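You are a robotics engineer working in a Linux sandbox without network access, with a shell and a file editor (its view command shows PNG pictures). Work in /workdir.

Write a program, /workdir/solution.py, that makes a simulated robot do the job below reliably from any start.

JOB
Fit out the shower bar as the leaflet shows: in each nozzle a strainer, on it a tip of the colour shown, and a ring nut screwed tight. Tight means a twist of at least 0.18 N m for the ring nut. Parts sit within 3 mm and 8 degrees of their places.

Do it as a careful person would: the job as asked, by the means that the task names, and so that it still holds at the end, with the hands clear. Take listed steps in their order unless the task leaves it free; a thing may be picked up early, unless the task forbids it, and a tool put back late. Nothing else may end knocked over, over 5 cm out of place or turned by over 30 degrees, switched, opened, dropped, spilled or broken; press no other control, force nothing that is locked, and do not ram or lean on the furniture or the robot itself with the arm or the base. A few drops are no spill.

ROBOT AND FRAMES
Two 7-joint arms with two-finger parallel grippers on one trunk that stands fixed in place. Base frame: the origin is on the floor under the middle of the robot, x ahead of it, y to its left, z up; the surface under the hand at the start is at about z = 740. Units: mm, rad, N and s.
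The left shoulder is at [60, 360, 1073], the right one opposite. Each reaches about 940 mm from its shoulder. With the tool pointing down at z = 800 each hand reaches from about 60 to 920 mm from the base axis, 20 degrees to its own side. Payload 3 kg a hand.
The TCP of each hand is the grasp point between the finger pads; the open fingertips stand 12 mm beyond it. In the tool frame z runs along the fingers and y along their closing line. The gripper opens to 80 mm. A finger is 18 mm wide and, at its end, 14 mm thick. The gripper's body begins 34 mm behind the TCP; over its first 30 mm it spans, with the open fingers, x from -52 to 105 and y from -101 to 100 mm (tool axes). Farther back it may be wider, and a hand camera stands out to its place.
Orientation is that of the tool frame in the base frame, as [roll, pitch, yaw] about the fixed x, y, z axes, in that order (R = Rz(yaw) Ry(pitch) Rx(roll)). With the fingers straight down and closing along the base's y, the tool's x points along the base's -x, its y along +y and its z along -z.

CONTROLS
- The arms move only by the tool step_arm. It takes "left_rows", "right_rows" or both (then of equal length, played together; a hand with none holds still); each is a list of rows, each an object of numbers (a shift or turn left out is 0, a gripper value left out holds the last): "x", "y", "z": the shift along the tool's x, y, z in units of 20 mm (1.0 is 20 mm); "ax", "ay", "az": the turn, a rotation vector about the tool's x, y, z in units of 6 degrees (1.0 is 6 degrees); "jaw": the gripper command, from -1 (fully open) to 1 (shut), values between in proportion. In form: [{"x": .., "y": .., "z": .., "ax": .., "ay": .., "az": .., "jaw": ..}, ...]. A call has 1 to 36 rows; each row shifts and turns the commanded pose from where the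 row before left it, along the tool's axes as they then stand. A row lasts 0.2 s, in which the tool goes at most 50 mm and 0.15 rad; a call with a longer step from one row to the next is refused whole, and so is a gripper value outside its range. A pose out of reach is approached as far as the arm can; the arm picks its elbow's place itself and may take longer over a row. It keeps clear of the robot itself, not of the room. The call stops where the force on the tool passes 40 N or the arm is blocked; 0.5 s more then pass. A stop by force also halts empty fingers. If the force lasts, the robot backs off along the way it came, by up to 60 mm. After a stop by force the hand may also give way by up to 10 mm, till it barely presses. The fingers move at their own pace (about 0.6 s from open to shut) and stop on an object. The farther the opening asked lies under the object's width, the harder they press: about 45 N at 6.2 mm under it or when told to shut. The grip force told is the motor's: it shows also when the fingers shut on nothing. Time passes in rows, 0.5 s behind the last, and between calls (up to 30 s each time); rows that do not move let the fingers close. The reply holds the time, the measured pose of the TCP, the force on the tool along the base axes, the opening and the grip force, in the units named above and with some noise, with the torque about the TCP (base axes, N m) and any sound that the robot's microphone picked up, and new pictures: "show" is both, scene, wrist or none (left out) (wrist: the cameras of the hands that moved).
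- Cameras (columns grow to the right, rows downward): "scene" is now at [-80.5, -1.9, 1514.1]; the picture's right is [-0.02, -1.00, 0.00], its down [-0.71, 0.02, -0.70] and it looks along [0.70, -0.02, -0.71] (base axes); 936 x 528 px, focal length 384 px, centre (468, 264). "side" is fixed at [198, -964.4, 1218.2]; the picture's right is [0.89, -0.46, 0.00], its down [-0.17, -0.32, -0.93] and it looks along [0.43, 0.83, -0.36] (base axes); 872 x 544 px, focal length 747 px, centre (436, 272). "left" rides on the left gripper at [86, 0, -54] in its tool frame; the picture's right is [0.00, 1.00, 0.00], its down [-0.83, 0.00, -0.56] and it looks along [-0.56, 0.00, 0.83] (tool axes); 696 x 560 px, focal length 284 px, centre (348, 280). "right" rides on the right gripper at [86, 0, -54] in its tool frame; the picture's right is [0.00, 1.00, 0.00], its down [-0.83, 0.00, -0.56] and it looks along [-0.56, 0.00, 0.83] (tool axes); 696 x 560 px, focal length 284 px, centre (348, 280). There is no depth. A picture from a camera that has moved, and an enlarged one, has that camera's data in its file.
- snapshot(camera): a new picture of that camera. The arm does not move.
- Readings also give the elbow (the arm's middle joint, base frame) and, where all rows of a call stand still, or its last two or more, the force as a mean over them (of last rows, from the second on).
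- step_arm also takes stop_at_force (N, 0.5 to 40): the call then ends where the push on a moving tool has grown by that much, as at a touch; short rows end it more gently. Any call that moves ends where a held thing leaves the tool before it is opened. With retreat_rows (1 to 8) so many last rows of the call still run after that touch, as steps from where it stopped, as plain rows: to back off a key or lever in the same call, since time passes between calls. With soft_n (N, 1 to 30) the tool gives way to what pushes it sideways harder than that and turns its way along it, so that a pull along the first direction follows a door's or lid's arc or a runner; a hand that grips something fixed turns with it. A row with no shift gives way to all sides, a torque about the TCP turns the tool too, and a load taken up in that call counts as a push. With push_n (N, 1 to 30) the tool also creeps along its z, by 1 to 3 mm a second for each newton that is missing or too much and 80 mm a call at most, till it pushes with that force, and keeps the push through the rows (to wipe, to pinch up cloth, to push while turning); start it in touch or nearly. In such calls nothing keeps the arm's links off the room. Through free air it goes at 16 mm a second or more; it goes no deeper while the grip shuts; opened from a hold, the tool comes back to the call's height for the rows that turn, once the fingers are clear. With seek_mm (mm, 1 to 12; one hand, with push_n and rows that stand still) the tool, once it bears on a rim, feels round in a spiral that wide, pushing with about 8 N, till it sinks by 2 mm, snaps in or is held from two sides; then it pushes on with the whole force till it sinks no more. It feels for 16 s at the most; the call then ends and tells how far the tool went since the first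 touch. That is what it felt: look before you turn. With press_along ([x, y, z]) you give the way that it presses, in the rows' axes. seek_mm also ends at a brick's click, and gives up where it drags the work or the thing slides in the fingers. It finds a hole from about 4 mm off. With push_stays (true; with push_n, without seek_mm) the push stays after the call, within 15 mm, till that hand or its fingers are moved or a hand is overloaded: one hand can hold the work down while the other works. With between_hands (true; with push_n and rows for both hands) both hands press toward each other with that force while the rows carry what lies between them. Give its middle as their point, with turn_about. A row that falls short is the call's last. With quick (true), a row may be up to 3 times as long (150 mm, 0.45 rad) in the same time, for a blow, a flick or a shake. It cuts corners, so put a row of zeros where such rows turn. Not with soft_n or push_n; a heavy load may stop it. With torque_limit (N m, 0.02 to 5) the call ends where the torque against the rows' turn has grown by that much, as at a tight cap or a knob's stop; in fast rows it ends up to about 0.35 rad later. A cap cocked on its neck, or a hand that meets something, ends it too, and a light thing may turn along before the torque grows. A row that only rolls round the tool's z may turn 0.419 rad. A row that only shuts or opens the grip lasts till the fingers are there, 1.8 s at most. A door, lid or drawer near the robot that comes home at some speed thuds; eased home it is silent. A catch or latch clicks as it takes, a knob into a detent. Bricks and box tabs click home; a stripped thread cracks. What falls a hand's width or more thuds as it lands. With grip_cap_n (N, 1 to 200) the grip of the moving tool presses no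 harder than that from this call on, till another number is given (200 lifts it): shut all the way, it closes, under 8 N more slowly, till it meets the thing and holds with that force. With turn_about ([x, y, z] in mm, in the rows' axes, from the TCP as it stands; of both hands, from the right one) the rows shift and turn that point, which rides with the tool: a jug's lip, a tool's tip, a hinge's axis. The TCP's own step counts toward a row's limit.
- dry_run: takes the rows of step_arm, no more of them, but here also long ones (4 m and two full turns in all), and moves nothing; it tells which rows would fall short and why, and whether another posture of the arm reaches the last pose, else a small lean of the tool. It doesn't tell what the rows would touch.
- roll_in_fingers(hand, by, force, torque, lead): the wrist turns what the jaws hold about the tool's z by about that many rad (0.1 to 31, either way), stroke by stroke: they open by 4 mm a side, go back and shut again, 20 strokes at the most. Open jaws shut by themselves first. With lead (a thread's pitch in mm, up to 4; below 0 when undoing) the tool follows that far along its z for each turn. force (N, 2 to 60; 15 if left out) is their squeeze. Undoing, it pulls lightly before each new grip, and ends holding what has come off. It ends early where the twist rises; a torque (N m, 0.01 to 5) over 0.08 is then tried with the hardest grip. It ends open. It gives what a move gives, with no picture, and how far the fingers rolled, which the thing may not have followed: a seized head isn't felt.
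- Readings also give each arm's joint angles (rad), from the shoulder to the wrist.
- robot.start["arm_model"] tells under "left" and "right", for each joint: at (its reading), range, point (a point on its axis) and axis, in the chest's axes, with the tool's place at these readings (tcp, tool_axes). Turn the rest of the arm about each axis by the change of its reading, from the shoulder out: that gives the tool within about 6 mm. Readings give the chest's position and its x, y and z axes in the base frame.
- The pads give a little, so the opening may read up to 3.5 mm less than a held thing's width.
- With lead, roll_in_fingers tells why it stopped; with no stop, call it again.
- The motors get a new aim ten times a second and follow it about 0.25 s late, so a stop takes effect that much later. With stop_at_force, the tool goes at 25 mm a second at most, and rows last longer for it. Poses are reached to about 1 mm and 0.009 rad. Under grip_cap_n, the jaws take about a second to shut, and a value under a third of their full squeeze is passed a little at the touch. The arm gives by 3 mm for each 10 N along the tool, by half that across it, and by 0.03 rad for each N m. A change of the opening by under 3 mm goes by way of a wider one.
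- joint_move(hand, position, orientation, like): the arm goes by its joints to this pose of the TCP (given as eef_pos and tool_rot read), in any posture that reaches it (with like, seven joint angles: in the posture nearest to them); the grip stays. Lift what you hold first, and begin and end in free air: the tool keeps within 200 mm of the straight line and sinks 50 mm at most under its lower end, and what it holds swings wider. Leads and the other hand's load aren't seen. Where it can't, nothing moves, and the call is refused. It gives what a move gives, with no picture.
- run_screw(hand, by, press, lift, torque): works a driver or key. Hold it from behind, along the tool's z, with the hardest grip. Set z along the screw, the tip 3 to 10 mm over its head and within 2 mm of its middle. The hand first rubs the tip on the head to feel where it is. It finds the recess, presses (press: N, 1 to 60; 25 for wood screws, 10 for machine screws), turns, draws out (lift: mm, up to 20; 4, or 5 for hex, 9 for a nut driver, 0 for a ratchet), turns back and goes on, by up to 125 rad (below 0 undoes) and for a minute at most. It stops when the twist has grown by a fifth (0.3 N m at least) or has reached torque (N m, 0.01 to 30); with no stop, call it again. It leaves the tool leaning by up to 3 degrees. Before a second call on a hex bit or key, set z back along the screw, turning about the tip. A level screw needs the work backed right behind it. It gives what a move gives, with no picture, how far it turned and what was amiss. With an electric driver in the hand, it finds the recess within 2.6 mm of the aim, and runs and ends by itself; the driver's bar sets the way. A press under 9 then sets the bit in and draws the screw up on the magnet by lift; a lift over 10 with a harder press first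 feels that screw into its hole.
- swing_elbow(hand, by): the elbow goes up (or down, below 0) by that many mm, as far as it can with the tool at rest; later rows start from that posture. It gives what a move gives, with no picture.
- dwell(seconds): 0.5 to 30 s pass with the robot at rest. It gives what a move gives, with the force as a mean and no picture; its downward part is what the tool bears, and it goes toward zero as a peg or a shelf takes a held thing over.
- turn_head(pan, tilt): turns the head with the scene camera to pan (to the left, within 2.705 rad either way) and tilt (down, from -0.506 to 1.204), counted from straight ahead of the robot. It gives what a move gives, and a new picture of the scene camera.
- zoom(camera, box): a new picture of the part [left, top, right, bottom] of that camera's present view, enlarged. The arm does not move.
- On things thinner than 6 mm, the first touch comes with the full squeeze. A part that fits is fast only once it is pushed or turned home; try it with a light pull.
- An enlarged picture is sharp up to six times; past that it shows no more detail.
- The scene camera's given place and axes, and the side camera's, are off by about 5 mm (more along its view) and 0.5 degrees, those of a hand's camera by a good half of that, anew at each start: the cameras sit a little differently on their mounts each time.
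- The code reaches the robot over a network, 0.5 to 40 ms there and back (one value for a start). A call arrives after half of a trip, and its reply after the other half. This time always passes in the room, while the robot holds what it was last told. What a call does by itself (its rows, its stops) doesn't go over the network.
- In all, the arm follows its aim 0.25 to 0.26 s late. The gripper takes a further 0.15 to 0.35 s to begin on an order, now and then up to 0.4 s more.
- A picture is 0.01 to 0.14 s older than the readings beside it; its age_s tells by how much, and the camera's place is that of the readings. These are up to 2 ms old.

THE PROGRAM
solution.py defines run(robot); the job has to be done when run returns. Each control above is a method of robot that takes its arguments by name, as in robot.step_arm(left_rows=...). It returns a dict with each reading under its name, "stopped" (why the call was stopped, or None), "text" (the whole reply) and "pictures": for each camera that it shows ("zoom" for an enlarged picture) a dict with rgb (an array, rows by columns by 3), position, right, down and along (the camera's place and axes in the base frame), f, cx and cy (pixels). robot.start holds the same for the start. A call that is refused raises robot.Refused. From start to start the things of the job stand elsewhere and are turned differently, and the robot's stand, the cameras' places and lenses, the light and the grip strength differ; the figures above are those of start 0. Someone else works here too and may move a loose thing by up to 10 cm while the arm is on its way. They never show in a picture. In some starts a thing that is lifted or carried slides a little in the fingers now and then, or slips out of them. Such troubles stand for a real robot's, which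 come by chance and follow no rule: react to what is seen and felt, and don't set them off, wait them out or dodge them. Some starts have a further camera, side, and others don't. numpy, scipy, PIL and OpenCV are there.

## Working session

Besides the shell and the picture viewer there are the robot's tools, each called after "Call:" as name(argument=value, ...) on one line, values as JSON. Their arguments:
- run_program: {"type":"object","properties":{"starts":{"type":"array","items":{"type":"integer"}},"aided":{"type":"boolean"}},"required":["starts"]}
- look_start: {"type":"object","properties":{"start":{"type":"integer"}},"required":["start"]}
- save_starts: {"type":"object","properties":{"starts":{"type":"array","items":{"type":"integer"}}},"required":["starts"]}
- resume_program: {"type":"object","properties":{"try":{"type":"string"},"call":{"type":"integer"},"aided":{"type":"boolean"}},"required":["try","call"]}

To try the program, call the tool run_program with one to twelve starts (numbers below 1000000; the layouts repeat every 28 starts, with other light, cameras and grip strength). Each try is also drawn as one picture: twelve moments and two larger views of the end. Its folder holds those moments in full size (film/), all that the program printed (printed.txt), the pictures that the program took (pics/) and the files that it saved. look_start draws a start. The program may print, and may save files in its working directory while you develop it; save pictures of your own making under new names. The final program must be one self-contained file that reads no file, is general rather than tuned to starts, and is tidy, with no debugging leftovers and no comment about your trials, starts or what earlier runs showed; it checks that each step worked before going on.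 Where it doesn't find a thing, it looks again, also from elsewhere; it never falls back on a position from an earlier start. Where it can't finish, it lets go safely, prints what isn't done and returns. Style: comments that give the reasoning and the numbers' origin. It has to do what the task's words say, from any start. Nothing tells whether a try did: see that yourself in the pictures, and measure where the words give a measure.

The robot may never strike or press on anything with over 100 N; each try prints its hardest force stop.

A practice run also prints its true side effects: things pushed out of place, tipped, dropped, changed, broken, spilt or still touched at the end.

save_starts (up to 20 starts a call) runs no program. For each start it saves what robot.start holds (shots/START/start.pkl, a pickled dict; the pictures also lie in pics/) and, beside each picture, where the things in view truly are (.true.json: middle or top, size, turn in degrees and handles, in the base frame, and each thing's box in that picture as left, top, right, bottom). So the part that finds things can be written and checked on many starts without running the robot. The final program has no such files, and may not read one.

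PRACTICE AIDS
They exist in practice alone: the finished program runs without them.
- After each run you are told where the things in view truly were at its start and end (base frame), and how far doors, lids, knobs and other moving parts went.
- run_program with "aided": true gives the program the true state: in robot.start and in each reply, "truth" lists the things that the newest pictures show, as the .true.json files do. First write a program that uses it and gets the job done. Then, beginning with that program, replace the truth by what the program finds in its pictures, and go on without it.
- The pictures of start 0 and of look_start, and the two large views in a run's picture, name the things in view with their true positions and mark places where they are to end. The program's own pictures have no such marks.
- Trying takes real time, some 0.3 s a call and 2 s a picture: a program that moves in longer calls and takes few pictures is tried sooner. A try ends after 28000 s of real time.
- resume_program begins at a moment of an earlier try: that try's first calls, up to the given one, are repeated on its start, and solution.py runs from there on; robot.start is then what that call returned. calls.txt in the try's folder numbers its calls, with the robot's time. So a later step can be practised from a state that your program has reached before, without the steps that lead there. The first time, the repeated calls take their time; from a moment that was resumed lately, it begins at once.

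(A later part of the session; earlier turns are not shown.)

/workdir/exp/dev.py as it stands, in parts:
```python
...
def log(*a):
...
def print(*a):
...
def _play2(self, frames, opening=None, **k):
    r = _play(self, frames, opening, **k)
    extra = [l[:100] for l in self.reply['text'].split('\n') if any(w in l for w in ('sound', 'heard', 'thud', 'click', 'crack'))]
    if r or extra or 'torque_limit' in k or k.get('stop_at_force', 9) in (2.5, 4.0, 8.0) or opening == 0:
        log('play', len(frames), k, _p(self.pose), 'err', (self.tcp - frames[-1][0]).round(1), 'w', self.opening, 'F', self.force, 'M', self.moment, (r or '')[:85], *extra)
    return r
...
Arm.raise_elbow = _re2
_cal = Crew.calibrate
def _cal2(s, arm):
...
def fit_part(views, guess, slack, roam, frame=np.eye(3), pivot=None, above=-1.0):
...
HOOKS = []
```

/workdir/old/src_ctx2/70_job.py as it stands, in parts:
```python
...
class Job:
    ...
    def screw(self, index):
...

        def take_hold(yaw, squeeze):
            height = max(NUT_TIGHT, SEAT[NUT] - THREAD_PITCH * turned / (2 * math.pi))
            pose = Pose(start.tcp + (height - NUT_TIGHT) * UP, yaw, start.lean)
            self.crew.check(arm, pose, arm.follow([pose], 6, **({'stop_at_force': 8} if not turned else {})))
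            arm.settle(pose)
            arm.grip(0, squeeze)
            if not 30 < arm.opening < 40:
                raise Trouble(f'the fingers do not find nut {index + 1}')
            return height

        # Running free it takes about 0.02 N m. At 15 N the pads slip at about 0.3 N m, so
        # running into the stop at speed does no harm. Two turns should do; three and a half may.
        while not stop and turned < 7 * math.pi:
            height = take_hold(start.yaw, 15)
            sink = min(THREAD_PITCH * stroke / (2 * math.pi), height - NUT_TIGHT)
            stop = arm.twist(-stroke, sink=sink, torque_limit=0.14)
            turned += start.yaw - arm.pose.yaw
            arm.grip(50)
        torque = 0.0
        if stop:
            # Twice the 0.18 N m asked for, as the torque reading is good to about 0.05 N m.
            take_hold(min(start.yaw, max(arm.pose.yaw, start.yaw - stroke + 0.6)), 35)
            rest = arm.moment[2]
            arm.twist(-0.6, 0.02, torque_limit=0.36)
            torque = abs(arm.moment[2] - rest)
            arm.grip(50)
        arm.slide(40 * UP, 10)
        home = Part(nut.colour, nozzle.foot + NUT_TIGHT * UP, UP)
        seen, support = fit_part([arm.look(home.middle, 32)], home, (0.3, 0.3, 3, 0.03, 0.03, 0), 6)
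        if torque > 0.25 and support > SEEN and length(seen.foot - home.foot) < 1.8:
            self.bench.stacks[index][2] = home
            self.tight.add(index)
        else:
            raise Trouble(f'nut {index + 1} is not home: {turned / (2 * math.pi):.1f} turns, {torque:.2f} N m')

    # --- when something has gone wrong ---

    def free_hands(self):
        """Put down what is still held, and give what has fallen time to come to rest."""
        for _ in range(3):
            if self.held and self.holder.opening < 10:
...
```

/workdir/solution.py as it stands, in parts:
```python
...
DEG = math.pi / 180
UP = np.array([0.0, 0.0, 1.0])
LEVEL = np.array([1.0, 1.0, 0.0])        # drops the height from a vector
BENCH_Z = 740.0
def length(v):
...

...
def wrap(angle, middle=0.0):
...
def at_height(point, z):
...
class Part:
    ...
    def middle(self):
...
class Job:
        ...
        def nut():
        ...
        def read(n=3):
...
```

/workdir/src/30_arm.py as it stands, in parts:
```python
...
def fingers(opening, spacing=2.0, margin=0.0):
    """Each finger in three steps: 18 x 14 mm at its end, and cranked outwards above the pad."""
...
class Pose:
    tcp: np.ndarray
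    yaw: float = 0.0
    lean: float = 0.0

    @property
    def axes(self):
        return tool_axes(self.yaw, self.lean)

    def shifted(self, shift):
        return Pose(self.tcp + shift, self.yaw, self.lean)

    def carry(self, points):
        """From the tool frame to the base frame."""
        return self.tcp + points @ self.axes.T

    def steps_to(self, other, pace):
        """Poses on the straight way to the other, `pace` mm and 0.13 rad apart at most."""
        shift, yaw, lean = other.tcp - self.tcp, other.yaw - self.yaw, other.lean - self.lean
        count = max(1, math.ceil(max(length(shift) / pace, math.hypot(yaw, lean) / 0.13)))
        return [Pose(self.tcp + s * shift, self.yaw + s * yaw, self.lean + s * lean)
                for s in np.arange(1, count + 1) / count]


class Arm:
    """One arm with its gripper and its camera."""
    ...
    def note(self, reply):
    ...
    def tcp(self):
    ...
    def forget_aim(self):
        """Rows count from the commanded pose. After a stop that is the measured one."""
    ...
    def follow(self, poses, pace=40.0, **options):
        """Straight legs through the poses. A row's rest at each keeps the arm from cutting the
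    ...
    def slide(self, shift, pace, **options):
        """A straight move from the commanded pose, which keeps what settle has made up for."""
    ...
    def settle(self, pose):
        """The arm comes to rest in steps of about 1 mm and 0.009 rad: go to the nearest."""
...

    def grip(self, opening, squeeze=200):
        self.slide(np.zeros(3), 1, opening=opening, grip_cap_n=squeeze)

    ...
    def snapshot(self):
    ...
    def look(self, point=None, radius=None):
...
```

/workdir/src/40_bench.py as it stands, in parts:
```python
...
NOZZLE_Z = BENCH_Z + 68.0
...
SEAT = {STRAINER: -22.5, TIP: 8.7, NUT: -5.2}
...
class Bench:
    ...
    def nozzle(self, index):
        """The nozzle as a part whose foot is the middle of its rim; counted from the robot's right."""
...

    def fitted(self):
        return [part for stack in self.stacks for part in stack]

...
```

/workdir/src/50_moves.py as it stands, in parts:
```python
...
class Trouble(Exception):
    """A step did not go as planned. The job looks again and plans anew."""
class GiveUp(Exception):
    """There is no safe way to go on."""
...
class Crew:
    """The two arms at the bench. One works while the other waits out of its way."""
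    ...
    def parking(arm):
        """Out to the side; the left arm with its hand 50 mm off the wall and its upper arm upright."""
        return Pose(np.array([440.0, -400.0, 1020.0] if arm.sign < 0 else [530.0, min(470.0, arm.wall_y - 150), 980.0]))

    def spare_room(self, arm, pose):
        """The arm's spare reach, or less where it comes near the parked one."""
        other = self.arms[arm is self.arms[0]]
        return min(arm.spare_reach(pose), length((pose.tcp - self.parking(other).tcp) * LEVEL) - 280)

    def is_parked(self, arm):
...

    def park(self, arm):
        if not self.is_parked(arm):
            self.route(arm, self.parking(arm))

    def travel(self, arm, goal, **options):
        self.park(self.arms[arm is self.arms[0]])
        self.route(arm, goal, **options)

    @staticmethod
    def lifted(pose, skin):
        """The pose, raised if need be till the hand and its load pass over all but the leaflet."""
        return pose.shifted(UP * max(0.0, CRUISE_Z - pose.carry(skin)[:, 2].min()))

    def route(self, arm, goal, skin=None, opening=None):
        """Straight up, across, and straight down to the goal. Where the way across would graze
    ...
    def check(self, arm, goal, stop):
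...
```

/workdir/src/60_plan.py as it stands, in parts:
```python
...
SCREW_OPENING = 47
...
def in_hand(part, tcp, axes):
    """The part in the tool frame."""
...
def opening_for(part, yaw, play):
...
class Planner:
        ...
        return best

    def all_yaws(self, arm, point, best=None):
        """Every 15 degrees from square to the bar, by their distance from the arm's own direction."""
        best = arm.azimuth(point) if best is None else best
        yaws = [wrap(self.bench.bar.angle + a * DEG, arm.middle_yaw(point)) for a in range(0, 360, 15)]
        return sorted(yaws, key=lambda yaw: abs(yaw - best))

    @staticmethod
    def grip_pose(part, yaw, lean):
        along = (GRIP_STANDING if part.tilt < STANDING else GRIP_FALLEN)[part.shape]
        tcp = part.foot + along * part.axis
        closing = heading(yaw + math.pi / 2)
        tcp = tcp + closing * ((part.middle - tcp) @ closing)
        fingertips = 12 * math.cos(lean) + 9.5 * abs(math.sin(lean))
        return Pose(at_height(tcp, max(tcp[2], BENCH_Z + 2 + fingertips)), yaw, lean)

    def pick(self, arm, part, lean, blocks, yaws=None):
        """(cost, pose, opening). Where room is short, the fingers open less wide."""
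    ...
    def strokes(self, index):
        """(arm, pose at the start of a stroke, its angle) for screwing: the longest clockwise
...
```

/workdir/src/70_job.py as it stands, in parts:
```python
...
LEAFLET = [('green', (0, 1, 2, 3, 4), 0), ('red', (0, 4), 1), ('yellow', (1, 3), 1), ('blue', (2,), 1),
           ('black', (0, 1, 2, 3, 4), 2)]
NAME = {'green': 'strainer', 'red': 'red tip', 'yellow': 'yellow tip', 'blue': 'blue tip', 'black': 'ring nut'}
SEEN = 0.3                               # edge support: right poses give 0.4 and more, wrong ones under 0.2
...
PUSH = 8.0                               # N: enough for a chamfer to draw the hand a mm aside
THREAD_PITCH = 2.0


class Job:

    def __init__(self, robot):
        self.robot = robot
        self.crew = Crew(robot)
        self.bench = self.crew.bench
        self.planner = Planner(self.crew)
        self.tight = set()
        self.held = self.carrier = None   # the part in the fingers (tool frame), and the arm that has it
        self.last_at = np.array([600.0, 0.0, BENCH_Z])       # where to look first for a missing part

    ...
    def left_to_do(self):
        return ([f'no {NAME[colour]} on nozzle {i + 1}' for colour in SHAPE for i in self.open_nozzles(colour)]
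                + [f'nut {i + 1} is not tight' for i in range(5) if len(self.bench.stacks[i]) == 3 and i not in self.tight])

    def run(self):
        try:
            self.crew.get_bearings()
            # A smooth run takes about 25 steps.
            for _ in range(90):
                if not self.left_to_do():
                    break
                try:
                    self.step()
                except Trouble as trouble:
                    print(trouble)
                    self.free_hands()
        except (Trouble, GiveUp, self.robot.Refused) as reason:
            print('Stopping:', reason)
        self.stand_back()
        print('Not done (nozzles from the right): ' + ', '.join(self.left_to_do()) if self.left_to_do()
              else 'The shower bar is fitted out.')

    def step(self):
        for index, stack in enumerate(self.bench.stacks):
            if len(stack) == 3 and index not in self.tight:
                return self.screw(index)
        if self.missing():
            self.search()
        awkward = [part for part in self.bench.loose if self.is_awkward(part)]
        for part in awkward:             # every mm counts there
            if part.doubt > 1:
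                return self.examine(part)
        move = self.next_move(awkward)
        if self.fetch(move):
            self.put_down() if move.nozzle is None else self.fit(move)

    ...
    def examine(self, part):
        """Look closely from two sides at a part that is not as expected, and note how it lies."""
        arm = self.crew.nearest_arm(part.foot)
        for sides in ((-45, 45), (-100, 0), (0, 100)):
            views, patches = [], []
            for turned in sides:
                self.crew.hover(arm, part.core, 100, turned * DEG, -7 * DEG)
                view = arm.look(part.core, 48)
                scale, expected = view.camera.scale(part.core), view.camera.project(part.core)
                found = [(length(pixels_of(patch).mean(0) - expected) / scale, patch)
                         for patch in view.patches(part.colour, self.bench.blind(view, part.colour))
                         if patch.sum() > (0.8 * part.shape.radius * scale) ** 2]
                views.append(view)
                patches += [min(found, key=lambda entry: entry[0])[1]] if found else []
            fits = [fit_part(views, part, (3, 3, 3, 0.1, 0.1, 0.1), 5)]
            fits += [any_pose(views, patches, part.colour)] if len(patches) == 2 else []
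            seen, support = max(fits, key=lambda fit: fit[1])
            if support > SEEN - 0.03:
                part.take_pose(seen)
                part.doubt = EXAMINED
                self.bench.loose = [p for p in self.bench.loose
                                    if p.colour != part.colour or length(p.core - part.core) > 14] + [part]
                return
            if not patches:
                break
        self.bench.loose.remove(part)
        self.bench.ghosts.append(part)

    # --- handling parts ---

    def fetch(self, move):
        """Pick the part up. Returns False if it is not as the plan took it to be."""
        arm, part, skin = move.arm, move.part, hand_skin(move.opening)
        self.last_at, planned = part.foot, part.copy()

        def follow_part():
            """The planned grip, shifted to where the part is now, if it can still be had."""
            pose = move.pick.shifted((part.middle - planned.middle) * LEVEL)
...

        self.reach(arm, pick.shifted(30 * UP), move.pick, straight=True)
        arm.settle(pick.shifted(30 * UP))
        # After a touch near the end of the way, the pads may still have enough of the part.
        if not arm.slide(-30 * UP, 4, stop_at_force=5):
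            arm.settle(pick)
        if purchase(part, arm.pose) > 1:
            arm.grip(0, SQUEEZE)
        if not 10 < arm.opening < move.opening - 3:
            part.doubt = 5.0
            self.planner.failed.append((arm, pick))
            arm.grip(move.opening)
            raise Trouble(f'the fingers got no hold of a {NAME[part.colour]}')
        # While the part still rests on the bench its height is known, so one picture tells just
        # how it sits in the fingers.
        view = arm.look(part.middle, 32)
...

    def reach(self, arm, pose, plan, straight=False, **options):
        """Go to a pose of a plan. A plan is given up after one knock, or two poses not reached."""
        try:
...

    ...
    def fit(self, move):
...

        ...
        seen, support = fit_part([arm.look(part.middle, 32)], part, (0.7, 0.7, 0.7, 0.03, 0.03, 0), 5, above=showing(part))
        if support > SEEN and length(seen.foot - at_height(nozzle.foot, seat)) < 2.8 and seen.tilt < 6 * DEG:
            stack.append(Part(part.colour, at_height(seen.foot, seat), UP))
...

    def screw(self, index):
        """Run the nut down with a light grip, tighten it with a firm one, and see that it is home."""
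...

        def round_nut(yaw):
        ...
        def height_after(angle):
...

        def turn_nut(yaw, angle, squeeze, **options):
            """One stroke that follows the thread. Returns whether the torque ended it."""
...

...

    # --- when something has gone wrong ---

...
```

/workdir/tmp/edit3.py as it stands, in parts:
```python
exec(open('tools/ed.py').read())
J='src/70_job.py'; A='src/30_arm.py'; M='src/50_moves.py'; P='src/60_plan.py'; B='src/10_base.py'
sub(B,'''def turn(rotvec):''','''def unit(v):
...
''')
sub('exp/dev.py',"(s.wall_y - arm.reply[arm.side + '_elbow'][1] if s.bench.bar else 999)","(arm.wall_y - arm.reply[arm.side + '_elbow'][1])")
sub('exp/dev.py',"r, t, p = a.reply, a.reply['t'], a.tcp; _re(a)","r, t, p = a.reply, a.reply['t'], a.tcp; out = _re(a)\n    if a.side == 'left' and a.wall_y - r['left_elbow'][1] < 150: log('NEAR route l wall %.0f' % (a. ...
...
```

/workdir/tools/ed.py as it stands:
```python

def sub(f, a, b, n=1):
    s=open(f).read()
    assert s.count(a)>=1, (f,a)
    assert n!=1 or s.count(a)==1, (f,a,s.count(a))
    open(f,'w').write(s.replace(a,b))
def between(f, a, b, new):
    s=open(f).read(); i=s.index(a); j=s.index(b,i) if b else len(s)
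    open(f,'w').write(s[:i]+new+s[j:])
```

```bash
cd /workdir && python3 - <<'E'
exec(open('tools/ed.py').read())
f='src/50_moves.py'
between(f,'''        """Out to the side; the left''',"    def spare_room",'''        """Out to the side with the upper arm upright, and with the left hand 50 mm off the wall."""
        return Pose(np.array([530.0, min(480.0 * arm.sign, arm.wall_y - 150), 980.0]))

''')
between(f,"    def park(self","    @staticmethod\n    def lifted",'''    def park(self, arm):
        if not self.is_parked(arm):
            self.route(arm, self.parking(arm))
        if arm.shoulder_twist > 1.0:
            arm.untwist()

    def travel(self, arm, goal, **options):
        self.park(self.arms[arm is self.arms[0]])
        if arm.shoulder_twist > 1.9:
            self.route(arm, self.parking(arm), **options)
            arm.untwist()
        self.route(arm, goal, **options)

''')
f='src/30_arm.py'
sub(f,"    def grip(self,",'''    @property
    def shoulder_twist(self):
        return abs(self.reply[self.side + '_joint angles'][2])

    def untwist(self):
        """While the upper arm passes the vertical, the first and third joints may wind up against
        each other, and the first then soon meets its limit. With the upper arm upright they
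        unwind without anything else moving much."""
        joints = list(self.reply[self.side + '_joint angles'])
        like = [joints[0] + joints[2], 0.0, 0.0] + joints[3:]
        self.note(self.robot.joint_move(hand=self.side, position=list(self.reply[self.side + '_eef_pos']),
                                        orientation=list(self.reply[self.side + '_tool_rot']), like=like))
        self.forget_aim()

    def grip(self,''')
f='src/60_plan.py'
sub(f,'''    @staticmethod
    def grip_pose(part, yaw, lean):
''','''    def grip_pose(self, part, yaw, lean):
        """The fingertips stay 2 mm over the bench, or over the rim of a nozzle that the part is in."""
''')
sub(f,'''        return Pose(at_height(tcp, max(tcp[2], BENCH_Z + 2 + fingertips)), yaw, lean)''','''        floor = NOZZLE_Z if self.bench.nozzle_under(part) is not None else BENCH_Z
        return Pose(at_height(tcp, max(tcp[2], floor + 2 + fingertips)), yaw, lean)''')
f='src/40_bench.py'
sub(f,"    def fitted(self):",'''    def nozzle_under(self, part):
        if part.middle[2] < NOZZLE_Z - 15:
            return None
        return next((i for i in range(5) if length((part.middle - self.nozzle(i).foot) * LEVEL) < 13), None)

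    def fitted(self):''')
f='src/70_job.py'
sub(f,"THREAD_PITCH = 2.0\n",'''THREAD_PITCH = 2.0
# N m. Twists are read to about 0.1 while the pads bear on the nut's ribs, so the third highest
# reading counts, and the aim is well over the 0.18 that the job asks for.
TWIST_AIM, TWIST_ENOUGH, TWIST_LIMIT = 0.33, 0.24, 0.65
''')
sub(f,"        self.tight = set()\n","        self.twists = {}                 # for each nut that is screwed home, the twist that it has borne\n")
sub(f,'''for i in range(5) if len(self.bench.stacks[i]) == 3 and i not in self.tight])''','''for i, stack in enumerate(self.bench.stacks)
                   if len(stack) == 3 and self.twists.get(i, 0) < TWIST_ENOUGH])''')
sub(f,"                if not self.left_to_do():\n                    break","                if len(self.twists) == 5:\n                    break")
sub(f,"index not in self.tight:","index not in self.twists:")
sub(f,'''                                    if p.colour != part.colour or length(p.core - part.core) > 14] + [part]
                return
''','''                                    if p.colour != part.colour or length(p.core - part.core) > 14]
                if not self.accept(part):
                    self.bench.loose.append(part)
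                return
''')
sub(f,"    # --- handling parts ---\n",'''    def accept(self, part):
        """Count the part as fitted if it sits where one like it belongs, however it got there.
        The limits are a little inside the 3 mm and 8 degrees that the job allows."""
        index = self.bench.nozzle_under(part)
        if index is None or (part.colour, len(self.bench.stacks[index])) not in [
                (colour, layer) for colour, nozzles, layer in LEAFLET if index in nozzles]:
            return False
        seat = self.bench.nozzle(index).foot + SEAT[part.shape] * UP
        if length(part.foot - seat) > 2.8 or part.tilt > 6 * DEG:
            return False
        self.bench.stacks[index].append(Part(part.colour, at_height(part.foot, seat[2]), UP))
        return True

    # --- handling parts ---
''')
between(f,"        if support > SEEN and length(seen.foot - at_height(nozzle.foot, seat))","    def screw(",'''        if not (support > SEEN and self.accept(seen)):
            self.bench.loose.append(part)
            self.examine(part)

''')
between(f,"        if not 10 < arm.opening < move.opening - 3:","    def reach(",'''
        def leave_it(reason):
            part.doubt = 5.0
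            self.planner.failed.append((arm, pick))
            arm.grip(move.opening)
            return Trouble(f'the {NAME[part.colour]} {reason}')

        if not 10 < arm.opening < opening_for(part, pick.yaw, 1.3):
            raise leave_it('is not between the fingers')
        # While the part still rests on the bench its height is known, so one picture tells just
        # how it sits in the fingers.
        view = arm.look(part.middle, 32)
        seen, support = fit_part([view], part, (1.5, 1.5, 0.15, 0.02, 0.02, 0.15), 3)
        way_out = self.bench.way_out(part)
        if (way_out.any() and arm.slide(way_out + UP, 2, stop_at_force=12)) or arm.slide(20 * UP, 5, stop_at_force=12):
            raise leave_it('does not come up')
        self.held, self.carrier = in_hand(seen if support > SEEN else part, view.hand_tcp, view.hand_axes), arm
        self.bench.loose.remove(part)
        return True

''')
between(f,"        def turn_nut(yaw","    # --- when something has gone wrong",'''        def take_hold(yaw, squeeze):
            self.crew.check(arm, round_nut(yaw), arm.follow([round_nut(yaw)], 6))
            arm.settle(round_nut(yaw))
            arm.grip(0, squeeze)
            if not 30 < arm.opening < 40:
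                raise Trouble(f'the fingers do not find nut {index + 1}')

        def turn_nut(yaw, angle, squeeze, torque):
            """One stroke that follows the thread. Returns whether the torque ended it."""
            take_hold(yaw, squeeze)
            stop = arm.twist(angle, sink=nut.foot[2] - height_after(angle), torque_limit=torque)
            nut.foot[2] = height_after(arm.pose.yaw - yaw)
            arm.grip(SCREW_OPENING)
            return 'torque' in (stop or '')

        def tighten():
            """Turn on in steps of 2 degrees, each good for 0.045 N m if the pads do not creep.
            They do between two ribs, so the stroke is long enough to meet two of those."""
            angle, twists = min(stroke, 60 * DEG), [0.0, 0.0]
            take_hold(np.clip(arm.pose.yaw, start.yaw - stroke + angle, start.yaw), 35)
            for count in range(round(angle / (2 * DEG))):
                stop = arm.twist(-2 * DEG, pace=0.012)
                twists = sorted(twists + [arm.moment[2]])
                runs_free = count > 8 and twists[-1] < 0.15
                if stop or runs_free or twists[-3] > TWIST_AIM or twists[-1] > TWIST_LIMIT:
                    break
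            arm.grip(SCREW_OPENING)
            return twists[-3]

        def lower_hand():
            self.reach(arm, start.shifted(35 * UP), start, opening=SCREW_OPENING)
            self.crew.check(arm, round_nut(start.yaw), arm.follow([round_nut(start.yaw)], 6, stop_at_force=8))

        lower_hand()
        # Running free the nut takes about 0.02 N m. At 15 N the pads slip at about 0.3 N m, so
        # running into the stop at speed does no harm. Two turns should do; three and a half may.
        twist = 0.0
        for strokes_left in range(math.ceil(7 * math.pi / stroke), -1, -1):
            if turn_nut(start.yaw, -stroke, 15, 0.14) or not strokes_left:
                twist = max(twist, tighten())
                if twist > TWIST_ENOUGH:
                    break
        arm.slide(40 * UP, 10)
        seen, support = fit_part([arm.look(home.middle, 32)], home, (0.3, 0.3, 3, 0.03, 0.03, 0), 6)
        nut.foot[2] = seen.foot[2] if support > SEEN else nut.foot[2]
        if twist > 0.15 and nut.foot[2] < home.foot[2] + 1.8:
            stack[2], self.twists[index] = home, twist
            return
        # Cocked, or never caught by the thread: undo it, to be lifted off and put on anew.
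        lower_hand()
        for _ in range(math.ceil(5 * math.pi / stroke)):
            turn_nut(start.yaw - stroke, stroke, 35, 0.7)
        arm.slide(40 * UP, 10)
        self.bench.loose.append(stack.pop())
        raise Trouble(f'nut {index + 1} did not screw home')

''')
sub(f,'''            except Trouble as trouble:
                print(trouble)
        else:
            raise GiveUp('a part cannot be put down')''','''            except Trouble as trouble:
                print(trouble)
        if self.held:
            raise GiveUp('a part cannot be put down')''')
f='exp/dev.py'
sub(f,"'w', self.opening,","'w', self.opening, 'g', self.reply[self.side + '_grip_force'],")
sub(f,"_cal = Crew.calibrate",'''_ut = Arm.untwist
def _ut2(a):
    r = a.reply; _ut(a)
    log('untwist', a.side, '%.1fs' % (a.reply['t'] - r['t']), np.array(r[a.side + '_joint angles']), np.array(a.reply[a.side + '_joint angles']), np.array(a.reply[a.side + '_eef_pos']) - r[a.side + '_eef_pos'], a.reply['stopped'])
Arm.untwist = _ut2
_tw = Arm.twist
def _tw2(a, angle, **k):
    r = _tw(a, angle, **k)
    if k.get('pace') == 0.012: _S.setdefault('tw', []).append(a.moment[2])
    return r
Arm.twist = _tw2
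_gr = Arm.grip
def _gr2(a, *x):
    if _S.get('tw'): log('TWISTS', 'g', a.reply[a.side + '_grip_force'], np.array(_S.pop('tw')))
    return _gr(a, *x)
Arm.grip = _gr2
_cal = Crew.calibrate''')
E
cat > exp/torq.py <<'E'


# measure how tight each nut is at the end, by undoing it (practice only)
def _torq_hook(job):
    back = job.stand_back
    def back2():
        log('ALLDONE', job.left_to_do(), job.twists)
        out = []
        for i in sorted(job.twists):
            arm, start, stroke = job.planner.strokes(i)
            pose = Pose(start.tcp, start.yaw - stroke, start.lean)
            job.crew.travel(arm, pose.shifted(35 * UP), opening=SCREW_OPENING)
            arm.snapshot()
            arm.follow([pose], 6, stop_at_force=8); arm.settle(pose); arm.grip(0, 200)
            def yaw(): return min((x for x in arm.reply['truth'] if x['name'] == 'ring nut'), key=lambda x: length(x['centre'] - arm.tcp))['yaw']
            y0, seq = yaw(), []
            for k in range(36):
                arm.twist(0.045, pace=0.015); seq.append((wrap((yaw() - y0) * DEG) / DEG, -arm.moment[2]))
                if len(seq) > 3 and seq[-1][0] > 8 and max(m for _, m in seq[-3:]) < 0.08: break
            free = next((a for k, (a, m) in enumerate(seq) if max(m for _, m in seq[k:]) < 0.08), np.nan)
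            log('BREAK', i, 'free after %.0f deg' % free, ' '.join('%.0f:%.2f' % x for x in seq)); out.append('%.0f' % free)
            arm.grip(SCREW_OPENING); arm.slide(40 * UP, 10)
        print('degrees to free', *out, 'twists', *['%.2f' % job.twists[i] for i in sorted(job.twists)])
        back()
    job.stand_back = back2
HOOKS.append(_torq_hook)
E
cat > exp/e8.py <<'E'


# two nozzles only; wind the shoulder up on purpose
LEAFLET[:] = [('green', (1, 3), 0), ('red', (1, 3), 1), ('black', (1, 3), 2)]
Job.is_awkward = lambda s, p: False
def _short_hook(job):
    step = job.step; done = []
    def step2():
        if len(job.twists) == 2: raise GiveUp('enough')
        if not done:
            done.append(1)
            for arm in job.crew.arms:
                job.crew.park(arm)
                q = list(arm.reply[arm.side + '_joint angles']); log('parked', np.array(q))
                arm.note(job.robot.joint_move(hand=arm.side, position=list(arm.reply[arm.side + '_eef_pos']), orientation=list(arm.reply[arm.side + '_tool_rot']), like=[q[0] + q[2] + 2.4, 0., -2.4] + q[3:])); arm.forget_aim()
                log('wound', np.array(arm.reply[arm.side + '_joint angles']))
        step()
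    job.step = step2
HOOKS.append(_short_hook)
E
cat src/*.py exp/dev.py exp/torq.py exp/e8.py > solution.py; python3 -m pyflakes solution.py 2>/dev/null | head -5; python3 tmp/t8.py 3 12 13 | cut -c1-400
```

```text
2.220446049250313e-16
start 3 15: Rgre[738. 246.](y-0 l5 9) Rred[723.  75.](y-180 l0 9) l4 l3 l2 l1 r0 r0 l4 l3 r1(y90 l14>y30 l14 4) l2 l4 l3 r0 l2 r1(y0 l14>y30 l14 4) 14s
start 12 15: Rgre[785.  45.](y0 l7 10) Rred[889.  94.](y8 l33 35) Rbla[896. -71.](y9 l35 35) r0 r1 r2 r3(y45 l14>y30 l14 4) l4(y-90 l7>y-15 l7 6) r0 l4 r1 r3(y30 l14>y30 l14 4) r2(y0 l7>y15 l7 3) r0 r1 l4 Sl14/133 r2 Sr14/133 r3(y0 l14>y30 l14 4) Sr28/105 18s
start 13 15: Rred[ 851. -159.](y-16 l9 10) Rblu[ 741. -128.](y180 l-5 10) r0 r1 r2 l4 l3(y-15 l21>y-30 l21 5) r4 r0 r3 r1 r2 r0 r3 r1 r4 r2 22s
```

Call:
run_program(starts=[1,33,58,62], aided=true)

```text
start 1: the program ran to its end; ended at 422 s after 283 calls; force stops 0; side effects: none; picture: runs/019_start1/film.png
truly, at the start (base frame, mm): nozzle strainer middle [718.0, 113.0, 758.0], turned -118.0 degrees; nozzle tip middle [628.0, -276.0, 751.0], turned -133.0 degrees; nozzle strainer middle [607.0, -137.0, 758.0], turned 107.0 degrees; nozzle tip middle [559.0, -74.0, 751.0], turned -8.0 degrees; nozzle strainer middle [646.0, -69.0, 758.0], turned -49.0 degrees; nozzle tip middle [681.0, -159.0, 751.0], turned 88.0 degrees; nozzle strainer middle [787.0, 129.0, 758.0], turned 69.0 degrees; nozzle tip middle [645.0, -576.0, 751.0], turned -178.0 degrees; nozzle strainer middle [706.0, -25.0, 758.0], turned 113.0 degrees; nozzle tip middle [716.0, -393.0, 751.0], turned 121.0 degrees; ring nut middle [601.0, -476.0, 753.0], turned 9.0 degrees; ring nut middle [692.0, -258.0, 753.0], turned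 96.0 degrees; ring nut middle [664.0, -470.0, 753.0], turned 56.0 degrees; ring nut middle [508.0, -376.0, 753.0], turned 30.0 degrees; ring nut middle [801.0, -388.0, 753.0], turned 165.0 degrees; strainer holder middle [660.0, 115.0, 747.0], turned -90.0 degrees
truly, at the end (base frame, mm): nozzle strainer middle [718.0, 113.0, 758.0], turned -118.0 degrees; nozzle tip middle [770.0, -50.0, 828.0], turned -118.0 degrees; nozzle strainer middle [770.0, -190.0, 804.0], turned 106.0 degrees; nozzle tip middle [559.0, -74.0, 751.0], turned -8.0 degrees; nozzle strainer middle [770.0, -50.0, 804.0], turned -47.0 degrees; nozzle tip middle [681.0, -159.0, 751.0], turned 88.0 degrees; nozzle strainer middle [787.0, 129.0, 758.0], turned 69.0 degrees; nozzle tip middle [645.0, -576.0, 751.0], turned -178.0 degrees; nozzle strainer middle [706.0, -25.0, 758.0], turned 113.0 degrees; nozzle tip middle [770.0, -190.0, 828.0], turned 136.0 degrees; ring nut middle [770.0, -50.0, 812.0], turned 65.0 degrees; ring nut middle [692.0, -258.0, 753.0], turned 96.0 degrees; ring nut middle [770.0, -190.0, 812.0], turned 97.0 degrees; ring nut middle [508.0, -376.0, 753.0], turned 30.0 degrees; ring nut middle [801.0, -388.0, 753.0], turned 165.0 degrees; strainer holder middle [660.0, 115.0, 747.0], turned -90.0 degrees
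384 Stopping: enough
417 degrees to free 6 2 twists 0.45 0.44
422 The shower bar is fitted out.

start 33: the program ran to its end; ended at 435 s after 298 calls; force stops 0; side effects: none; picture: runs/019_start33/film.png
truly, at the start (base frame, mm): nozzle strainer middle [723.0, -28.0, 758.0], turned 76.0 degrees; nozzle tip middle [697.0, -136.0, 751.0], turned -174.0 degrees; nozzle strainer middle [581.0, -24.0, 758.0], turned 135.0 degrees; nozzle tip middle [559.0, -170.0, 751.0], turned 58.0 degrees; nozzle strainer middle [735.0, 254.0, 758.0], turned 115.0 degrees; nozzle tip middle [760.0, -490.0, 751.0], turned -106.0 degrees; nozzle strainer middle [647.0, -116.0, 758.0], turned -37.0 degrees; nozzle tip middle [648.0, -59.0, 751.0], turned -14.0 degrees; nozzle strainer middle [856.0, 198.0, 758.0], turned -127.0 degrees; nozzle tip middle [819.0, -423.0, 751.0], turned 47.0 degrees; ring nut middle [824.0, -112.0, 753.0], turned -103.0 degrees; ring nut middle [673.0, -347.0, 753.0], turned 73.0 degrees; ring nut middle [559.0, -259.0, 753.0], turned 128.0 degrees; ring nut middle [684.0, -198.0, 753.0], turned -12.0 degrees; ring nut middle [825.0, -341.0, 753.0], turned 7.0 degrees; strainer holder middle [660.0, 115.0, 747.0], turned -90.0 degrees
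truly, at the end (base frame, mm): nozzle strainer middle [723.0, -28.0, 758.0], turned 76.0 degrees; nozzle tip middle [770.0, -49.0, 828.0], turned -158.0 degrees; nozzle strainer middle [770.0, -49.0, 804.0], turned 140.0 degrees; nozzle tip middle [559.0, -170.0, 751.0], turned 58.0 degrees; nozzle strainer middle [735.0, 254.0, 758.0], turned 115.0 degrees; nozzle tip middle [760.0, -490.0, 751.0], turned -106.0 degrees; nozzle strainer middle [771.0, -190.0, 804.0], turned -54.0 degrees; nozzle tip middle [648.0, -59.0, 751.0], turned -14.0 degrees; nozzle strainer middle [856.0, 198.0, 758.0], turned -127.0 degrees; nozzle tip middle [770.0, -190.0, 828.0], turned 60.0 degrees; ring nut middle [824.0, -112.0, 753.0], turned -103.0 degrees; ring nut middle [673.0, -347.0, 753.0], turned 73.0 degrees; ring nut middle [559.0, -259.0, 753.0], turned 128.0 degrees; ring nut middle [770.0, -50.0, 812.0], turned 6.0 degrees; ring nut middle [770.0, -190.0, 812.0], turned 25.0 degrees; strainer holder middle [660.0, 115.0, 747.0], turned -90.0 degrees
393 Stopping: enough
431 degrees to free 15 15 twists 0.36 0.38
435 The shower bar is fitted out.

start 58: the program ran to its end; ended at 528 s after 353 calls; force stops 0; side effects: none; picture: runs/019_start58/film.png
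truly, at the start (base frame, mm): nozzle strainer middle [776.0, 202.0, 758.0], turned -45.0 degrees; nozzle tip middle [540.0, 180.0, 751.0], turned -32.0 degrees; nozzle strainer middle [722.0, 168.0, 758.0], turned 45.0 degrees; nozzle tip middle [565.0, -136.0, 751.0], turned 68.0 degrees; nozzle strainer middle [623.0, 321.0, 758.0], turned 172.0 degrees; nozzle tip middle [663.0, -349.0, 751.0], turned -44.0 degrees; nozzle strainer middle [680.0, -163.0, 758.0], turned -14.0 degrees; nozzle tip middle [617.0, -67.0, 751.0], turned -114.0 degrees; nozzle strainer middle [628.0, 29.0, 758.0], turned -176.0 degrees; nozzle tip middle [747.0, -147.0, 751.0], turned 2.0 degrees; ring nut middle [714.0, -45.0, 753.0], turned 93.0 degrees; ring nut middle [776.0, -345.0, 753.0], turned 164.0 degrees; ring nut middle [577.0, -6.0, 753.0], turned 12.0 degrees; ring nut middle [715.0, -434.0, 753.0], turned 161.0 degrees; ring nut middle [612.0, -209.0, 753.0], turned -108.0 degrees; strainer holder middle [660.0, 165.0, 747.0], turned -90.0 degrees
truly, at the end (base frame, mm): nozzle strainer middle [776.0, 202.0, 758.0], turned -45.0 degrees; nozzle tip middle [770.0, 1.0, 828.0], turned -46.0 degrees; nozzle strainer middle [722.0, 168.0, 758.0], turned 45.0 degrees; nozzle tip middle [565.0, -136.0, 751.0], turned 68.0 degrees; nozzle strainer middle [770.0, 1.0, 804.0], turned 142.0 degrees; nozzle tip middle [663.0, -349.0, 751.0], turned -44.0 degrees; nozzle strainer middle [680.0, -163.0, 758.0], turned -14.0 degrees; nozzle tip middle [617.0, -67.0, 751.0], turned -114.0 degrees; nozzle strainer middle [770.0, -140.0, 804.0], turned 169.0 degrees; nozzle tip middle [771.0, -139.0, 828.0], turned -43.0 degrees; ring nut middle [714.0, -45.0, 753.0], turned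 93.0 degrees; ring nut middle [776.0, -345.0, 753.0], turned 164.0 degrees; ring nut middle [770.0, 0.0, 812.0], turned 21.0 degrees; ring nut middle [715.0, -434.0, 753.0], turned 161.0 degrees; ring nut middle [770.0, -140.0, 812.0], turned -104.0 degrees; strainer holder middle [660.0, 165.0, 747.0], turned -90.0 degrees
474 Stopping: enough
524 degrees to free 16 20 twists 0.42 0.37
528 The shower bar is fitted out.

start 62: the program ran to its end; ended at 597 s after 402 calls; force stops 0; side effects: none; picture: runs/019_start62/film.png
truly, at the start (base frame, mm): nozzle strainer middle [712.0, 164.0, 758.0], turned 169.0 degrees; nozzle tip middle [768.0, -296.0, 751.0], turned 76.0 degrees; nozzle strainer middle [707.0, -95.0, 758.0], turned 128.0 degrees; nozzle tip middle [475.0, 32.0, 751.0], turned 22.0 degrees; nozzle strainer middle [566.0, 91.0, 758.0], turned -168.0 degrees; nozzle tip middle [689.0, -139.0, 751.0], turned 102.0 degrees; nozzle strainer middle [660.0, -47.0, 758.0], turned 53.0 degrees; nozzle tip middle [592.0, -41.0, 751.0], turned -91.0 degrees; nozzle strainer middle [801.0, 209.0, 758.0], turned -97.0 degrees; nozzle tip middle [822.0, -113.0, 751.0], turned 24.0 degrees; ring nut middle [611.0, -440.0, 753.0], turned -24.0 degrees; ring nut middle [687.0, -191.0, 753.0], turned 162.0 degrees; ring nut middle [741.0, -396.0, 753.0], turned -4.0 degrees; ring nut middle [462.0, -101.0, 753.0], turned -173.0 degrees; ring nut middle [587.0, -286.0, 753.0], turned -152.0 degrees; strainer holder middle [660.0, 215.0, 747.0], turned -90.0 degrees
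truly, at the end (base frame, mm): nozzle strainer middle [712.0, 164.0, 758.0], turned 169.0 degrees; nozzle tip middle [770.0, -90.0, 828.0], turned 41.0 degrees; nozzle strainer middle [770.0, -90.0, 804.0], turned 124.0 degrees; nozzle tip middle [475.0, 32.0, 751.0], turned 22.0 degrees; nozzle strainer middle [566.0, 91.0, 758.0], turned -168.0 degrees; nozzle tip middle [689.0, -139.0, 751.0], turned 102.0 degrees; nozzle strainer middle [771.0, 51.0, 804.0], turned 67.0 degrees; nozzle tip middle [592.0, -41.0, 751.0], turned -91.0 degrees; nozzle strainer middle [801.0, 209.0, 758.0], turned -97.0 degrees; nozzle tip middle [770.0, 51.0, 828.0], turned 10.0 degrees; ring nut middle [611.0, -440.0, 753.0], turned -24.0 degrees; ring nut middle [770.0, 50.0, 812.0], turned 151.0 degrees; ring nut middle [770.0, -90.0, 812.0], turned 12.0 degrees; ring nut middle [462.0, -101.0, 753.0], turned -173.0 degrees; ring nut middle [587.0, -286.0, 753.0], turned -152.0 degrees; strainer holder middle [660.0, 215.0, 747.0], turned -90.0 degrees
527 Stopping: enough
588 degrees to free 13 13 twists 0.34 0.39
597 The shower bar is fitted out.
```

```bash
cd /workdir; for s in 1 33 58 62; do echo == $s; grep -E "BREAK|TWISTS|untwist|wound" runs/019_start$s/log.txt | cut -c1-260; done; echo; sed -n '/ screw 1/,/fetch/p' runs/019_start1/log.txt | cut -c1-190 | head -20
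```

```text
== 1
  61.1  wound [ 2.    0.09 -2.25  2.38  0.09  0.82 -0.3 ]
  71.2  wound [ 2.14  0.14 -2.26  2.43  0.15  0.81 -0.23]
  75.8   untwist left 4.6s [ 2.14  0.14 -2.26  2.43  0.15  0.81 -0.23] [-0.18 -0.09  0.07  2.43  0.01  0.81 -0.12] [-0.3 -0.4 -0.1] None
  82.6   untwist right 4.5s [ 1.99  0.09 -2.25  2.39  0.1   0.81 -0.33] [-0.21 -0.06 -0.04  2.39 -0.    0.81 -0.26] [-0.2 -0.2 -0.5] None
 270.6   TWISTS g 22.7 [0.06 0.03 0.22 0.45 0.5  0.5 ]
 381.6   TWISTS g 22.9 [0.27 0.32 0.29 0.25 0.26 0.19 0.18 0.08 0.2  0.52 0.52 0.44]
 398.1  BREAK 1 free after 6 deg 2:0.22 6:-0.02 8:0.02 11:0.03
 414.1  BREAK 3 free after 2 deg 0:0.15 0:0.11 2:0.04 5:0.03 7:0.05 10:0.06
== 33
  62.0  wound [ 2.02  0.11 -2.27  2.41  0.12  0.81 -0.34]
  72.1  wound [ 2.13  0.14 -2.26  2.42  0.14  0.82 -0.24]
  76.7   untwist left 4.6s [ 2.13  0.14 -2.26  2.42  0.14  0.82 -0.24] [-0.16 -0.09  0.03  2.42  0.01  0.81 -0.14] [0. 0. 0.] None
  83.2   untwist right 4.7s [ 2.    0.1  -2.26  2.4   0.11  0.81 -0.33] [-0.34 -0.06  0.08  2.4   0.01  0.81 -0.25] [ 0.1 -0.4 -0.5] None
 286.1   TWISTS g 27.2 [0.14 0.27 0.37 0.29 0.38 0.36]
 390.1   TWISTS g 26.8 [0.11 0.18 0.17 0.2  0.39 0.42 0.38]
 410.6  BREAK 1 free after 15 deg 2:0.23 5:0.14 7:0.13 10:0.06 13:0.08 15:0.05 18:0.02 21:0.01
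 428.6  BREAK 3 free after 15 deg 2:0.35 5:0.28 8:0.12 10:0.10 13:0.09 15:0.07 18:0.01 21:0.04
== 58
  59.8  wound [ 2.    0.09 -2.25  2.39  0.1   0.81 -0.31]
  69.2  wound [ 2.04  0.11 -2.27  2.4   0.12  0.81 -0.32]
  73.8   untwist left 4.6s [ 2.04  0.11 -2.27  2.4   0.12  0.81 -0.32] [-0.21 -0.07 -0.03  2.4   0.    0.81 -0.23] [-0.2  0.2  0.7] None
  80.6   untwist right 4.5s [ 2.    0.1  -2.25  2.4   0.11  0.81 -0.33] [-0.3  -0.06  0.05  2.39  0.01  0.81 -0.26] [ 0.1  0.1 -0.3] None
 368.4   TWISTS g 33.3 [0.24 0.18 0.22 0.42 0.42 0.42]
 470.8   TWISTS g 32.7 [0.15 0.17 0.27 0.37 0.41 0.45]
 497.6  BREAK 1 free after 16 deg 0:0.22 1:0.09 1:0.11 1:0.07 1:0.23 3:0.23 5:0.29 8:0.19 10:0.11 13:0.08 16:0.05 18:0.06 21:0.04
 520.7  BREAK 3 free after 20 deg 0:0.27 2:0.22 5:0.18 7:0.14 10:0.13 13:0.04 15:0.06 18:0.09 20:-0.00 23:0.06 26:0.02
== 62
  63.6  wound [ 2.    0.08 -2.26  2.39  0.1   0.81 -0.33]
  72.8  wound [ 2.    0.1  -2.25  2.4   0.1   0.81 -0.33]
  77.4   untwist left 4.6s [ 2.    0.1  -2.25  2.4   0.1   0.81 -0.33] [-0.23 -0.07 -0.02  2.4  -0.01  0.81 -0.25] [-0.2  0.1  0.1] None
  83.8   untwist right 4.5s [ 2.    0.1  -2.25  2.4   0.1   0.81 -0.33] [-0.26 -0.06  0.01  2.4  -0.01  0.8  -0.25] [0. 0. 0.] None
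 406.4   TWISTS g 29.3 [0.22 0.18 0.24 0.26 0.01 0.04 0.06 0.06 0.06 0.17 0.12 0.2  0.34 0.32 0.37 0.49]
 524.5   TWISTS g 29.0 [ 0.22  0.02  0.02  0.07  0.06  0.07  0.06 -0.12  0.09  0.16  0.07  0.15  0.31  0.44  0.39  0.42]
 552.1  BREAK 1 free after 13 deg 0:0.25 0:0.11 0:0.23 3:0.30 5:0.22 8:0.16 11:0.12 13:0.06 16:0.06 18:0.04
 585.4  BREAK 3 free after 13 deg 0:0.26 1:0.25 1:0.17 1:0.10 3:0.34 6:0.23 8:0.21 11:0.17 13:0.05 16:-0.07 18:0.05

 197.8  screw 1
 206.1   route r [ 769.8 -189.1  855.7] y199 l0 err [ 0.3 -0.7  0.5] q [-0.3  1.   0.7  1.4 -0.7  1.1 -2.9] elb -98 wall 957
 208.2   play 8 {'stop_at_force': 8} [ 770.1 -189.6  826. ] y199 l-0 err [ 0.3 -0.4  1.2] w 47.3 g 0.0 F [ 0.1 -0.4  1.1] M [-0.02  0.03  0.01] 
 214.1   play 1 {'grip_cap_n': 15} [ 770.1 -189.2  825.7] y198 l-0 err [ 0.3 -0.   0.9] w 36.1 g 13.8 F [ 0.  -0.2 -0.4] M [ 0.   -0.01  0.02] 
 221.6   play 35 {'torque_limit': 0.14} [ 769.3 -188.6  823.8] y-82 l-0 err [-0.5  0.6  0.5] w 36.0 g 13.6 F [-2.8 -1.1  0. ] M [ 0.01 -0.04  0.01] 
 233.9   play 1 {'grip_cap_n': 15} [ 769.6 -189.   822.7] y198 l-0 err [-0.2  0.2 -0.6] w 35.4 g 13.4 F [-0.3  0.7 -0.9] M [ 0.03 -0.01  0.  ] 
 241.6   play 35 {'torque_limit': 0.14} [ 769.4 -189.4  821.1] y-81 l0 err [-0.4 -0.2 -0.6] w 35.2 g 13.4 F [ 1.4  1.2 -0.5] M [-0.02  0.05 -0.02] 
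 254.6   play 1 {'grip_cap_n': 15} [ 769.8 -189.   822.1] y199 l0 err [0.  0.2 1.4] w 36.1 g 13.5 F [0.2 0.3 0.1] M [-0.03 -0.02 -0.01] 
 259.6   play 35 {'torque_limit': 0.14} [ 769.6 -189.   821.8] y34 l-0 err [-0.2  0.2  2.1] w 35.3 g 13.6 F [ 0.2  0.8 -0.5] M [-0.1  -0.08 -0.01] stopped in row 22 (right hand): the torque 
 263.9   play 1 {'grip_cap_n': 35} [ 769.3 -189.3  820.8] y34 l-0 err [-0.5 -0.1  0. ] w 35.4 g 23.3 F [-0.5  0.1 -0.1] M [0.   0.   0.01] 
 270.6   TWISTS g 22.7 [0.06 0.03 0.22 0.45 0.5  0.5 ]
 273.0   #27 screw black [ 769.7 -188.8  798.9] t0.2 d [-0.08  0.33  0.17] s 0.39 truth [ 0.3 -1.1  0.3] t0
 273.0  fetch Move(0.8 right black [ 603.6 -472.4  740. ] t0.0 pick [ 603.6 -472.4  762. ] y-15 l0 op 49 put [769.3 -49.1 825.8] y30 l0 noz 3)
```

```bash
cd /workdir && python3 - <<'E'
exec(open('tools/ed.py').read())
f='exp/dev.py'
between(f,"_tw = Arm.twist","_cal = Crew.calibrate",'''def _nut(a):
    near = [x for x in a.reply.get('truth') or [] if x['name'] == 'ring nut' and length(x['centre'] - a.tcp) < 40]
    return '%.0f' % near[0]['yaw'] if near else '?'
_tw = Arm.twist
def _tw2(a, angle, **k):
    r = _tw(a, angle, **k)
    if k.get('pace') == 0.012: _S.setdefault('tw', []).append('%s:%.2f' % (_nut(a), a.moment[2]))
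    return r
Arm.twist = _tw2
_gr = Arm.grip
def _gr2(a, *x):
    if _S.get('tw'): log('TWISTS', 'g', a.reply[a.side + '_grip_force'], *_S.pop('tw'))
    n0 = _nut(a); _gr(a, *x)
    if n0 != '?' and a.tcp[2] > 815: log('NUTYAW', x, n0, '>', _nut(a), 'hand %.0f' % (a.pose.yaw / DEG))
Arm.grip = _gr2
''')
f='exp/e8.py'
between(f,"        if not done:","        step()\n    job.step","")
sub(f,"[('green', (1, 3), 0), ('red', (1, 3), 1), ('black', (1, 3), 2)]","[('green', (1, 3), 0), ('red', (1, 3), 1), ('black', (1, 3), 2)]")
E
cat src/*.py exp/dev.py exp/torq.py exp/e8.py > solution.py; tail -14 solution.py
```

```text
    job.stand_back = back2
HOOKS.append(_torq_hook)


# two nozzles only; wind the shoulder up on purpose
LEAFLET[:] = [('green', (1, 3), 0), ('red', (1, 3), 1), ('black', (1, 3), 2)]
Job.is_awkward = lambda s, p: False
def _short_hook(job):
    step = job.step; done = []
    def step2():
        if len(job.twists) == 2: raise GiveUp('enough')
        step()
    job.step = step2
HOOKS.append(_short_hook)
```

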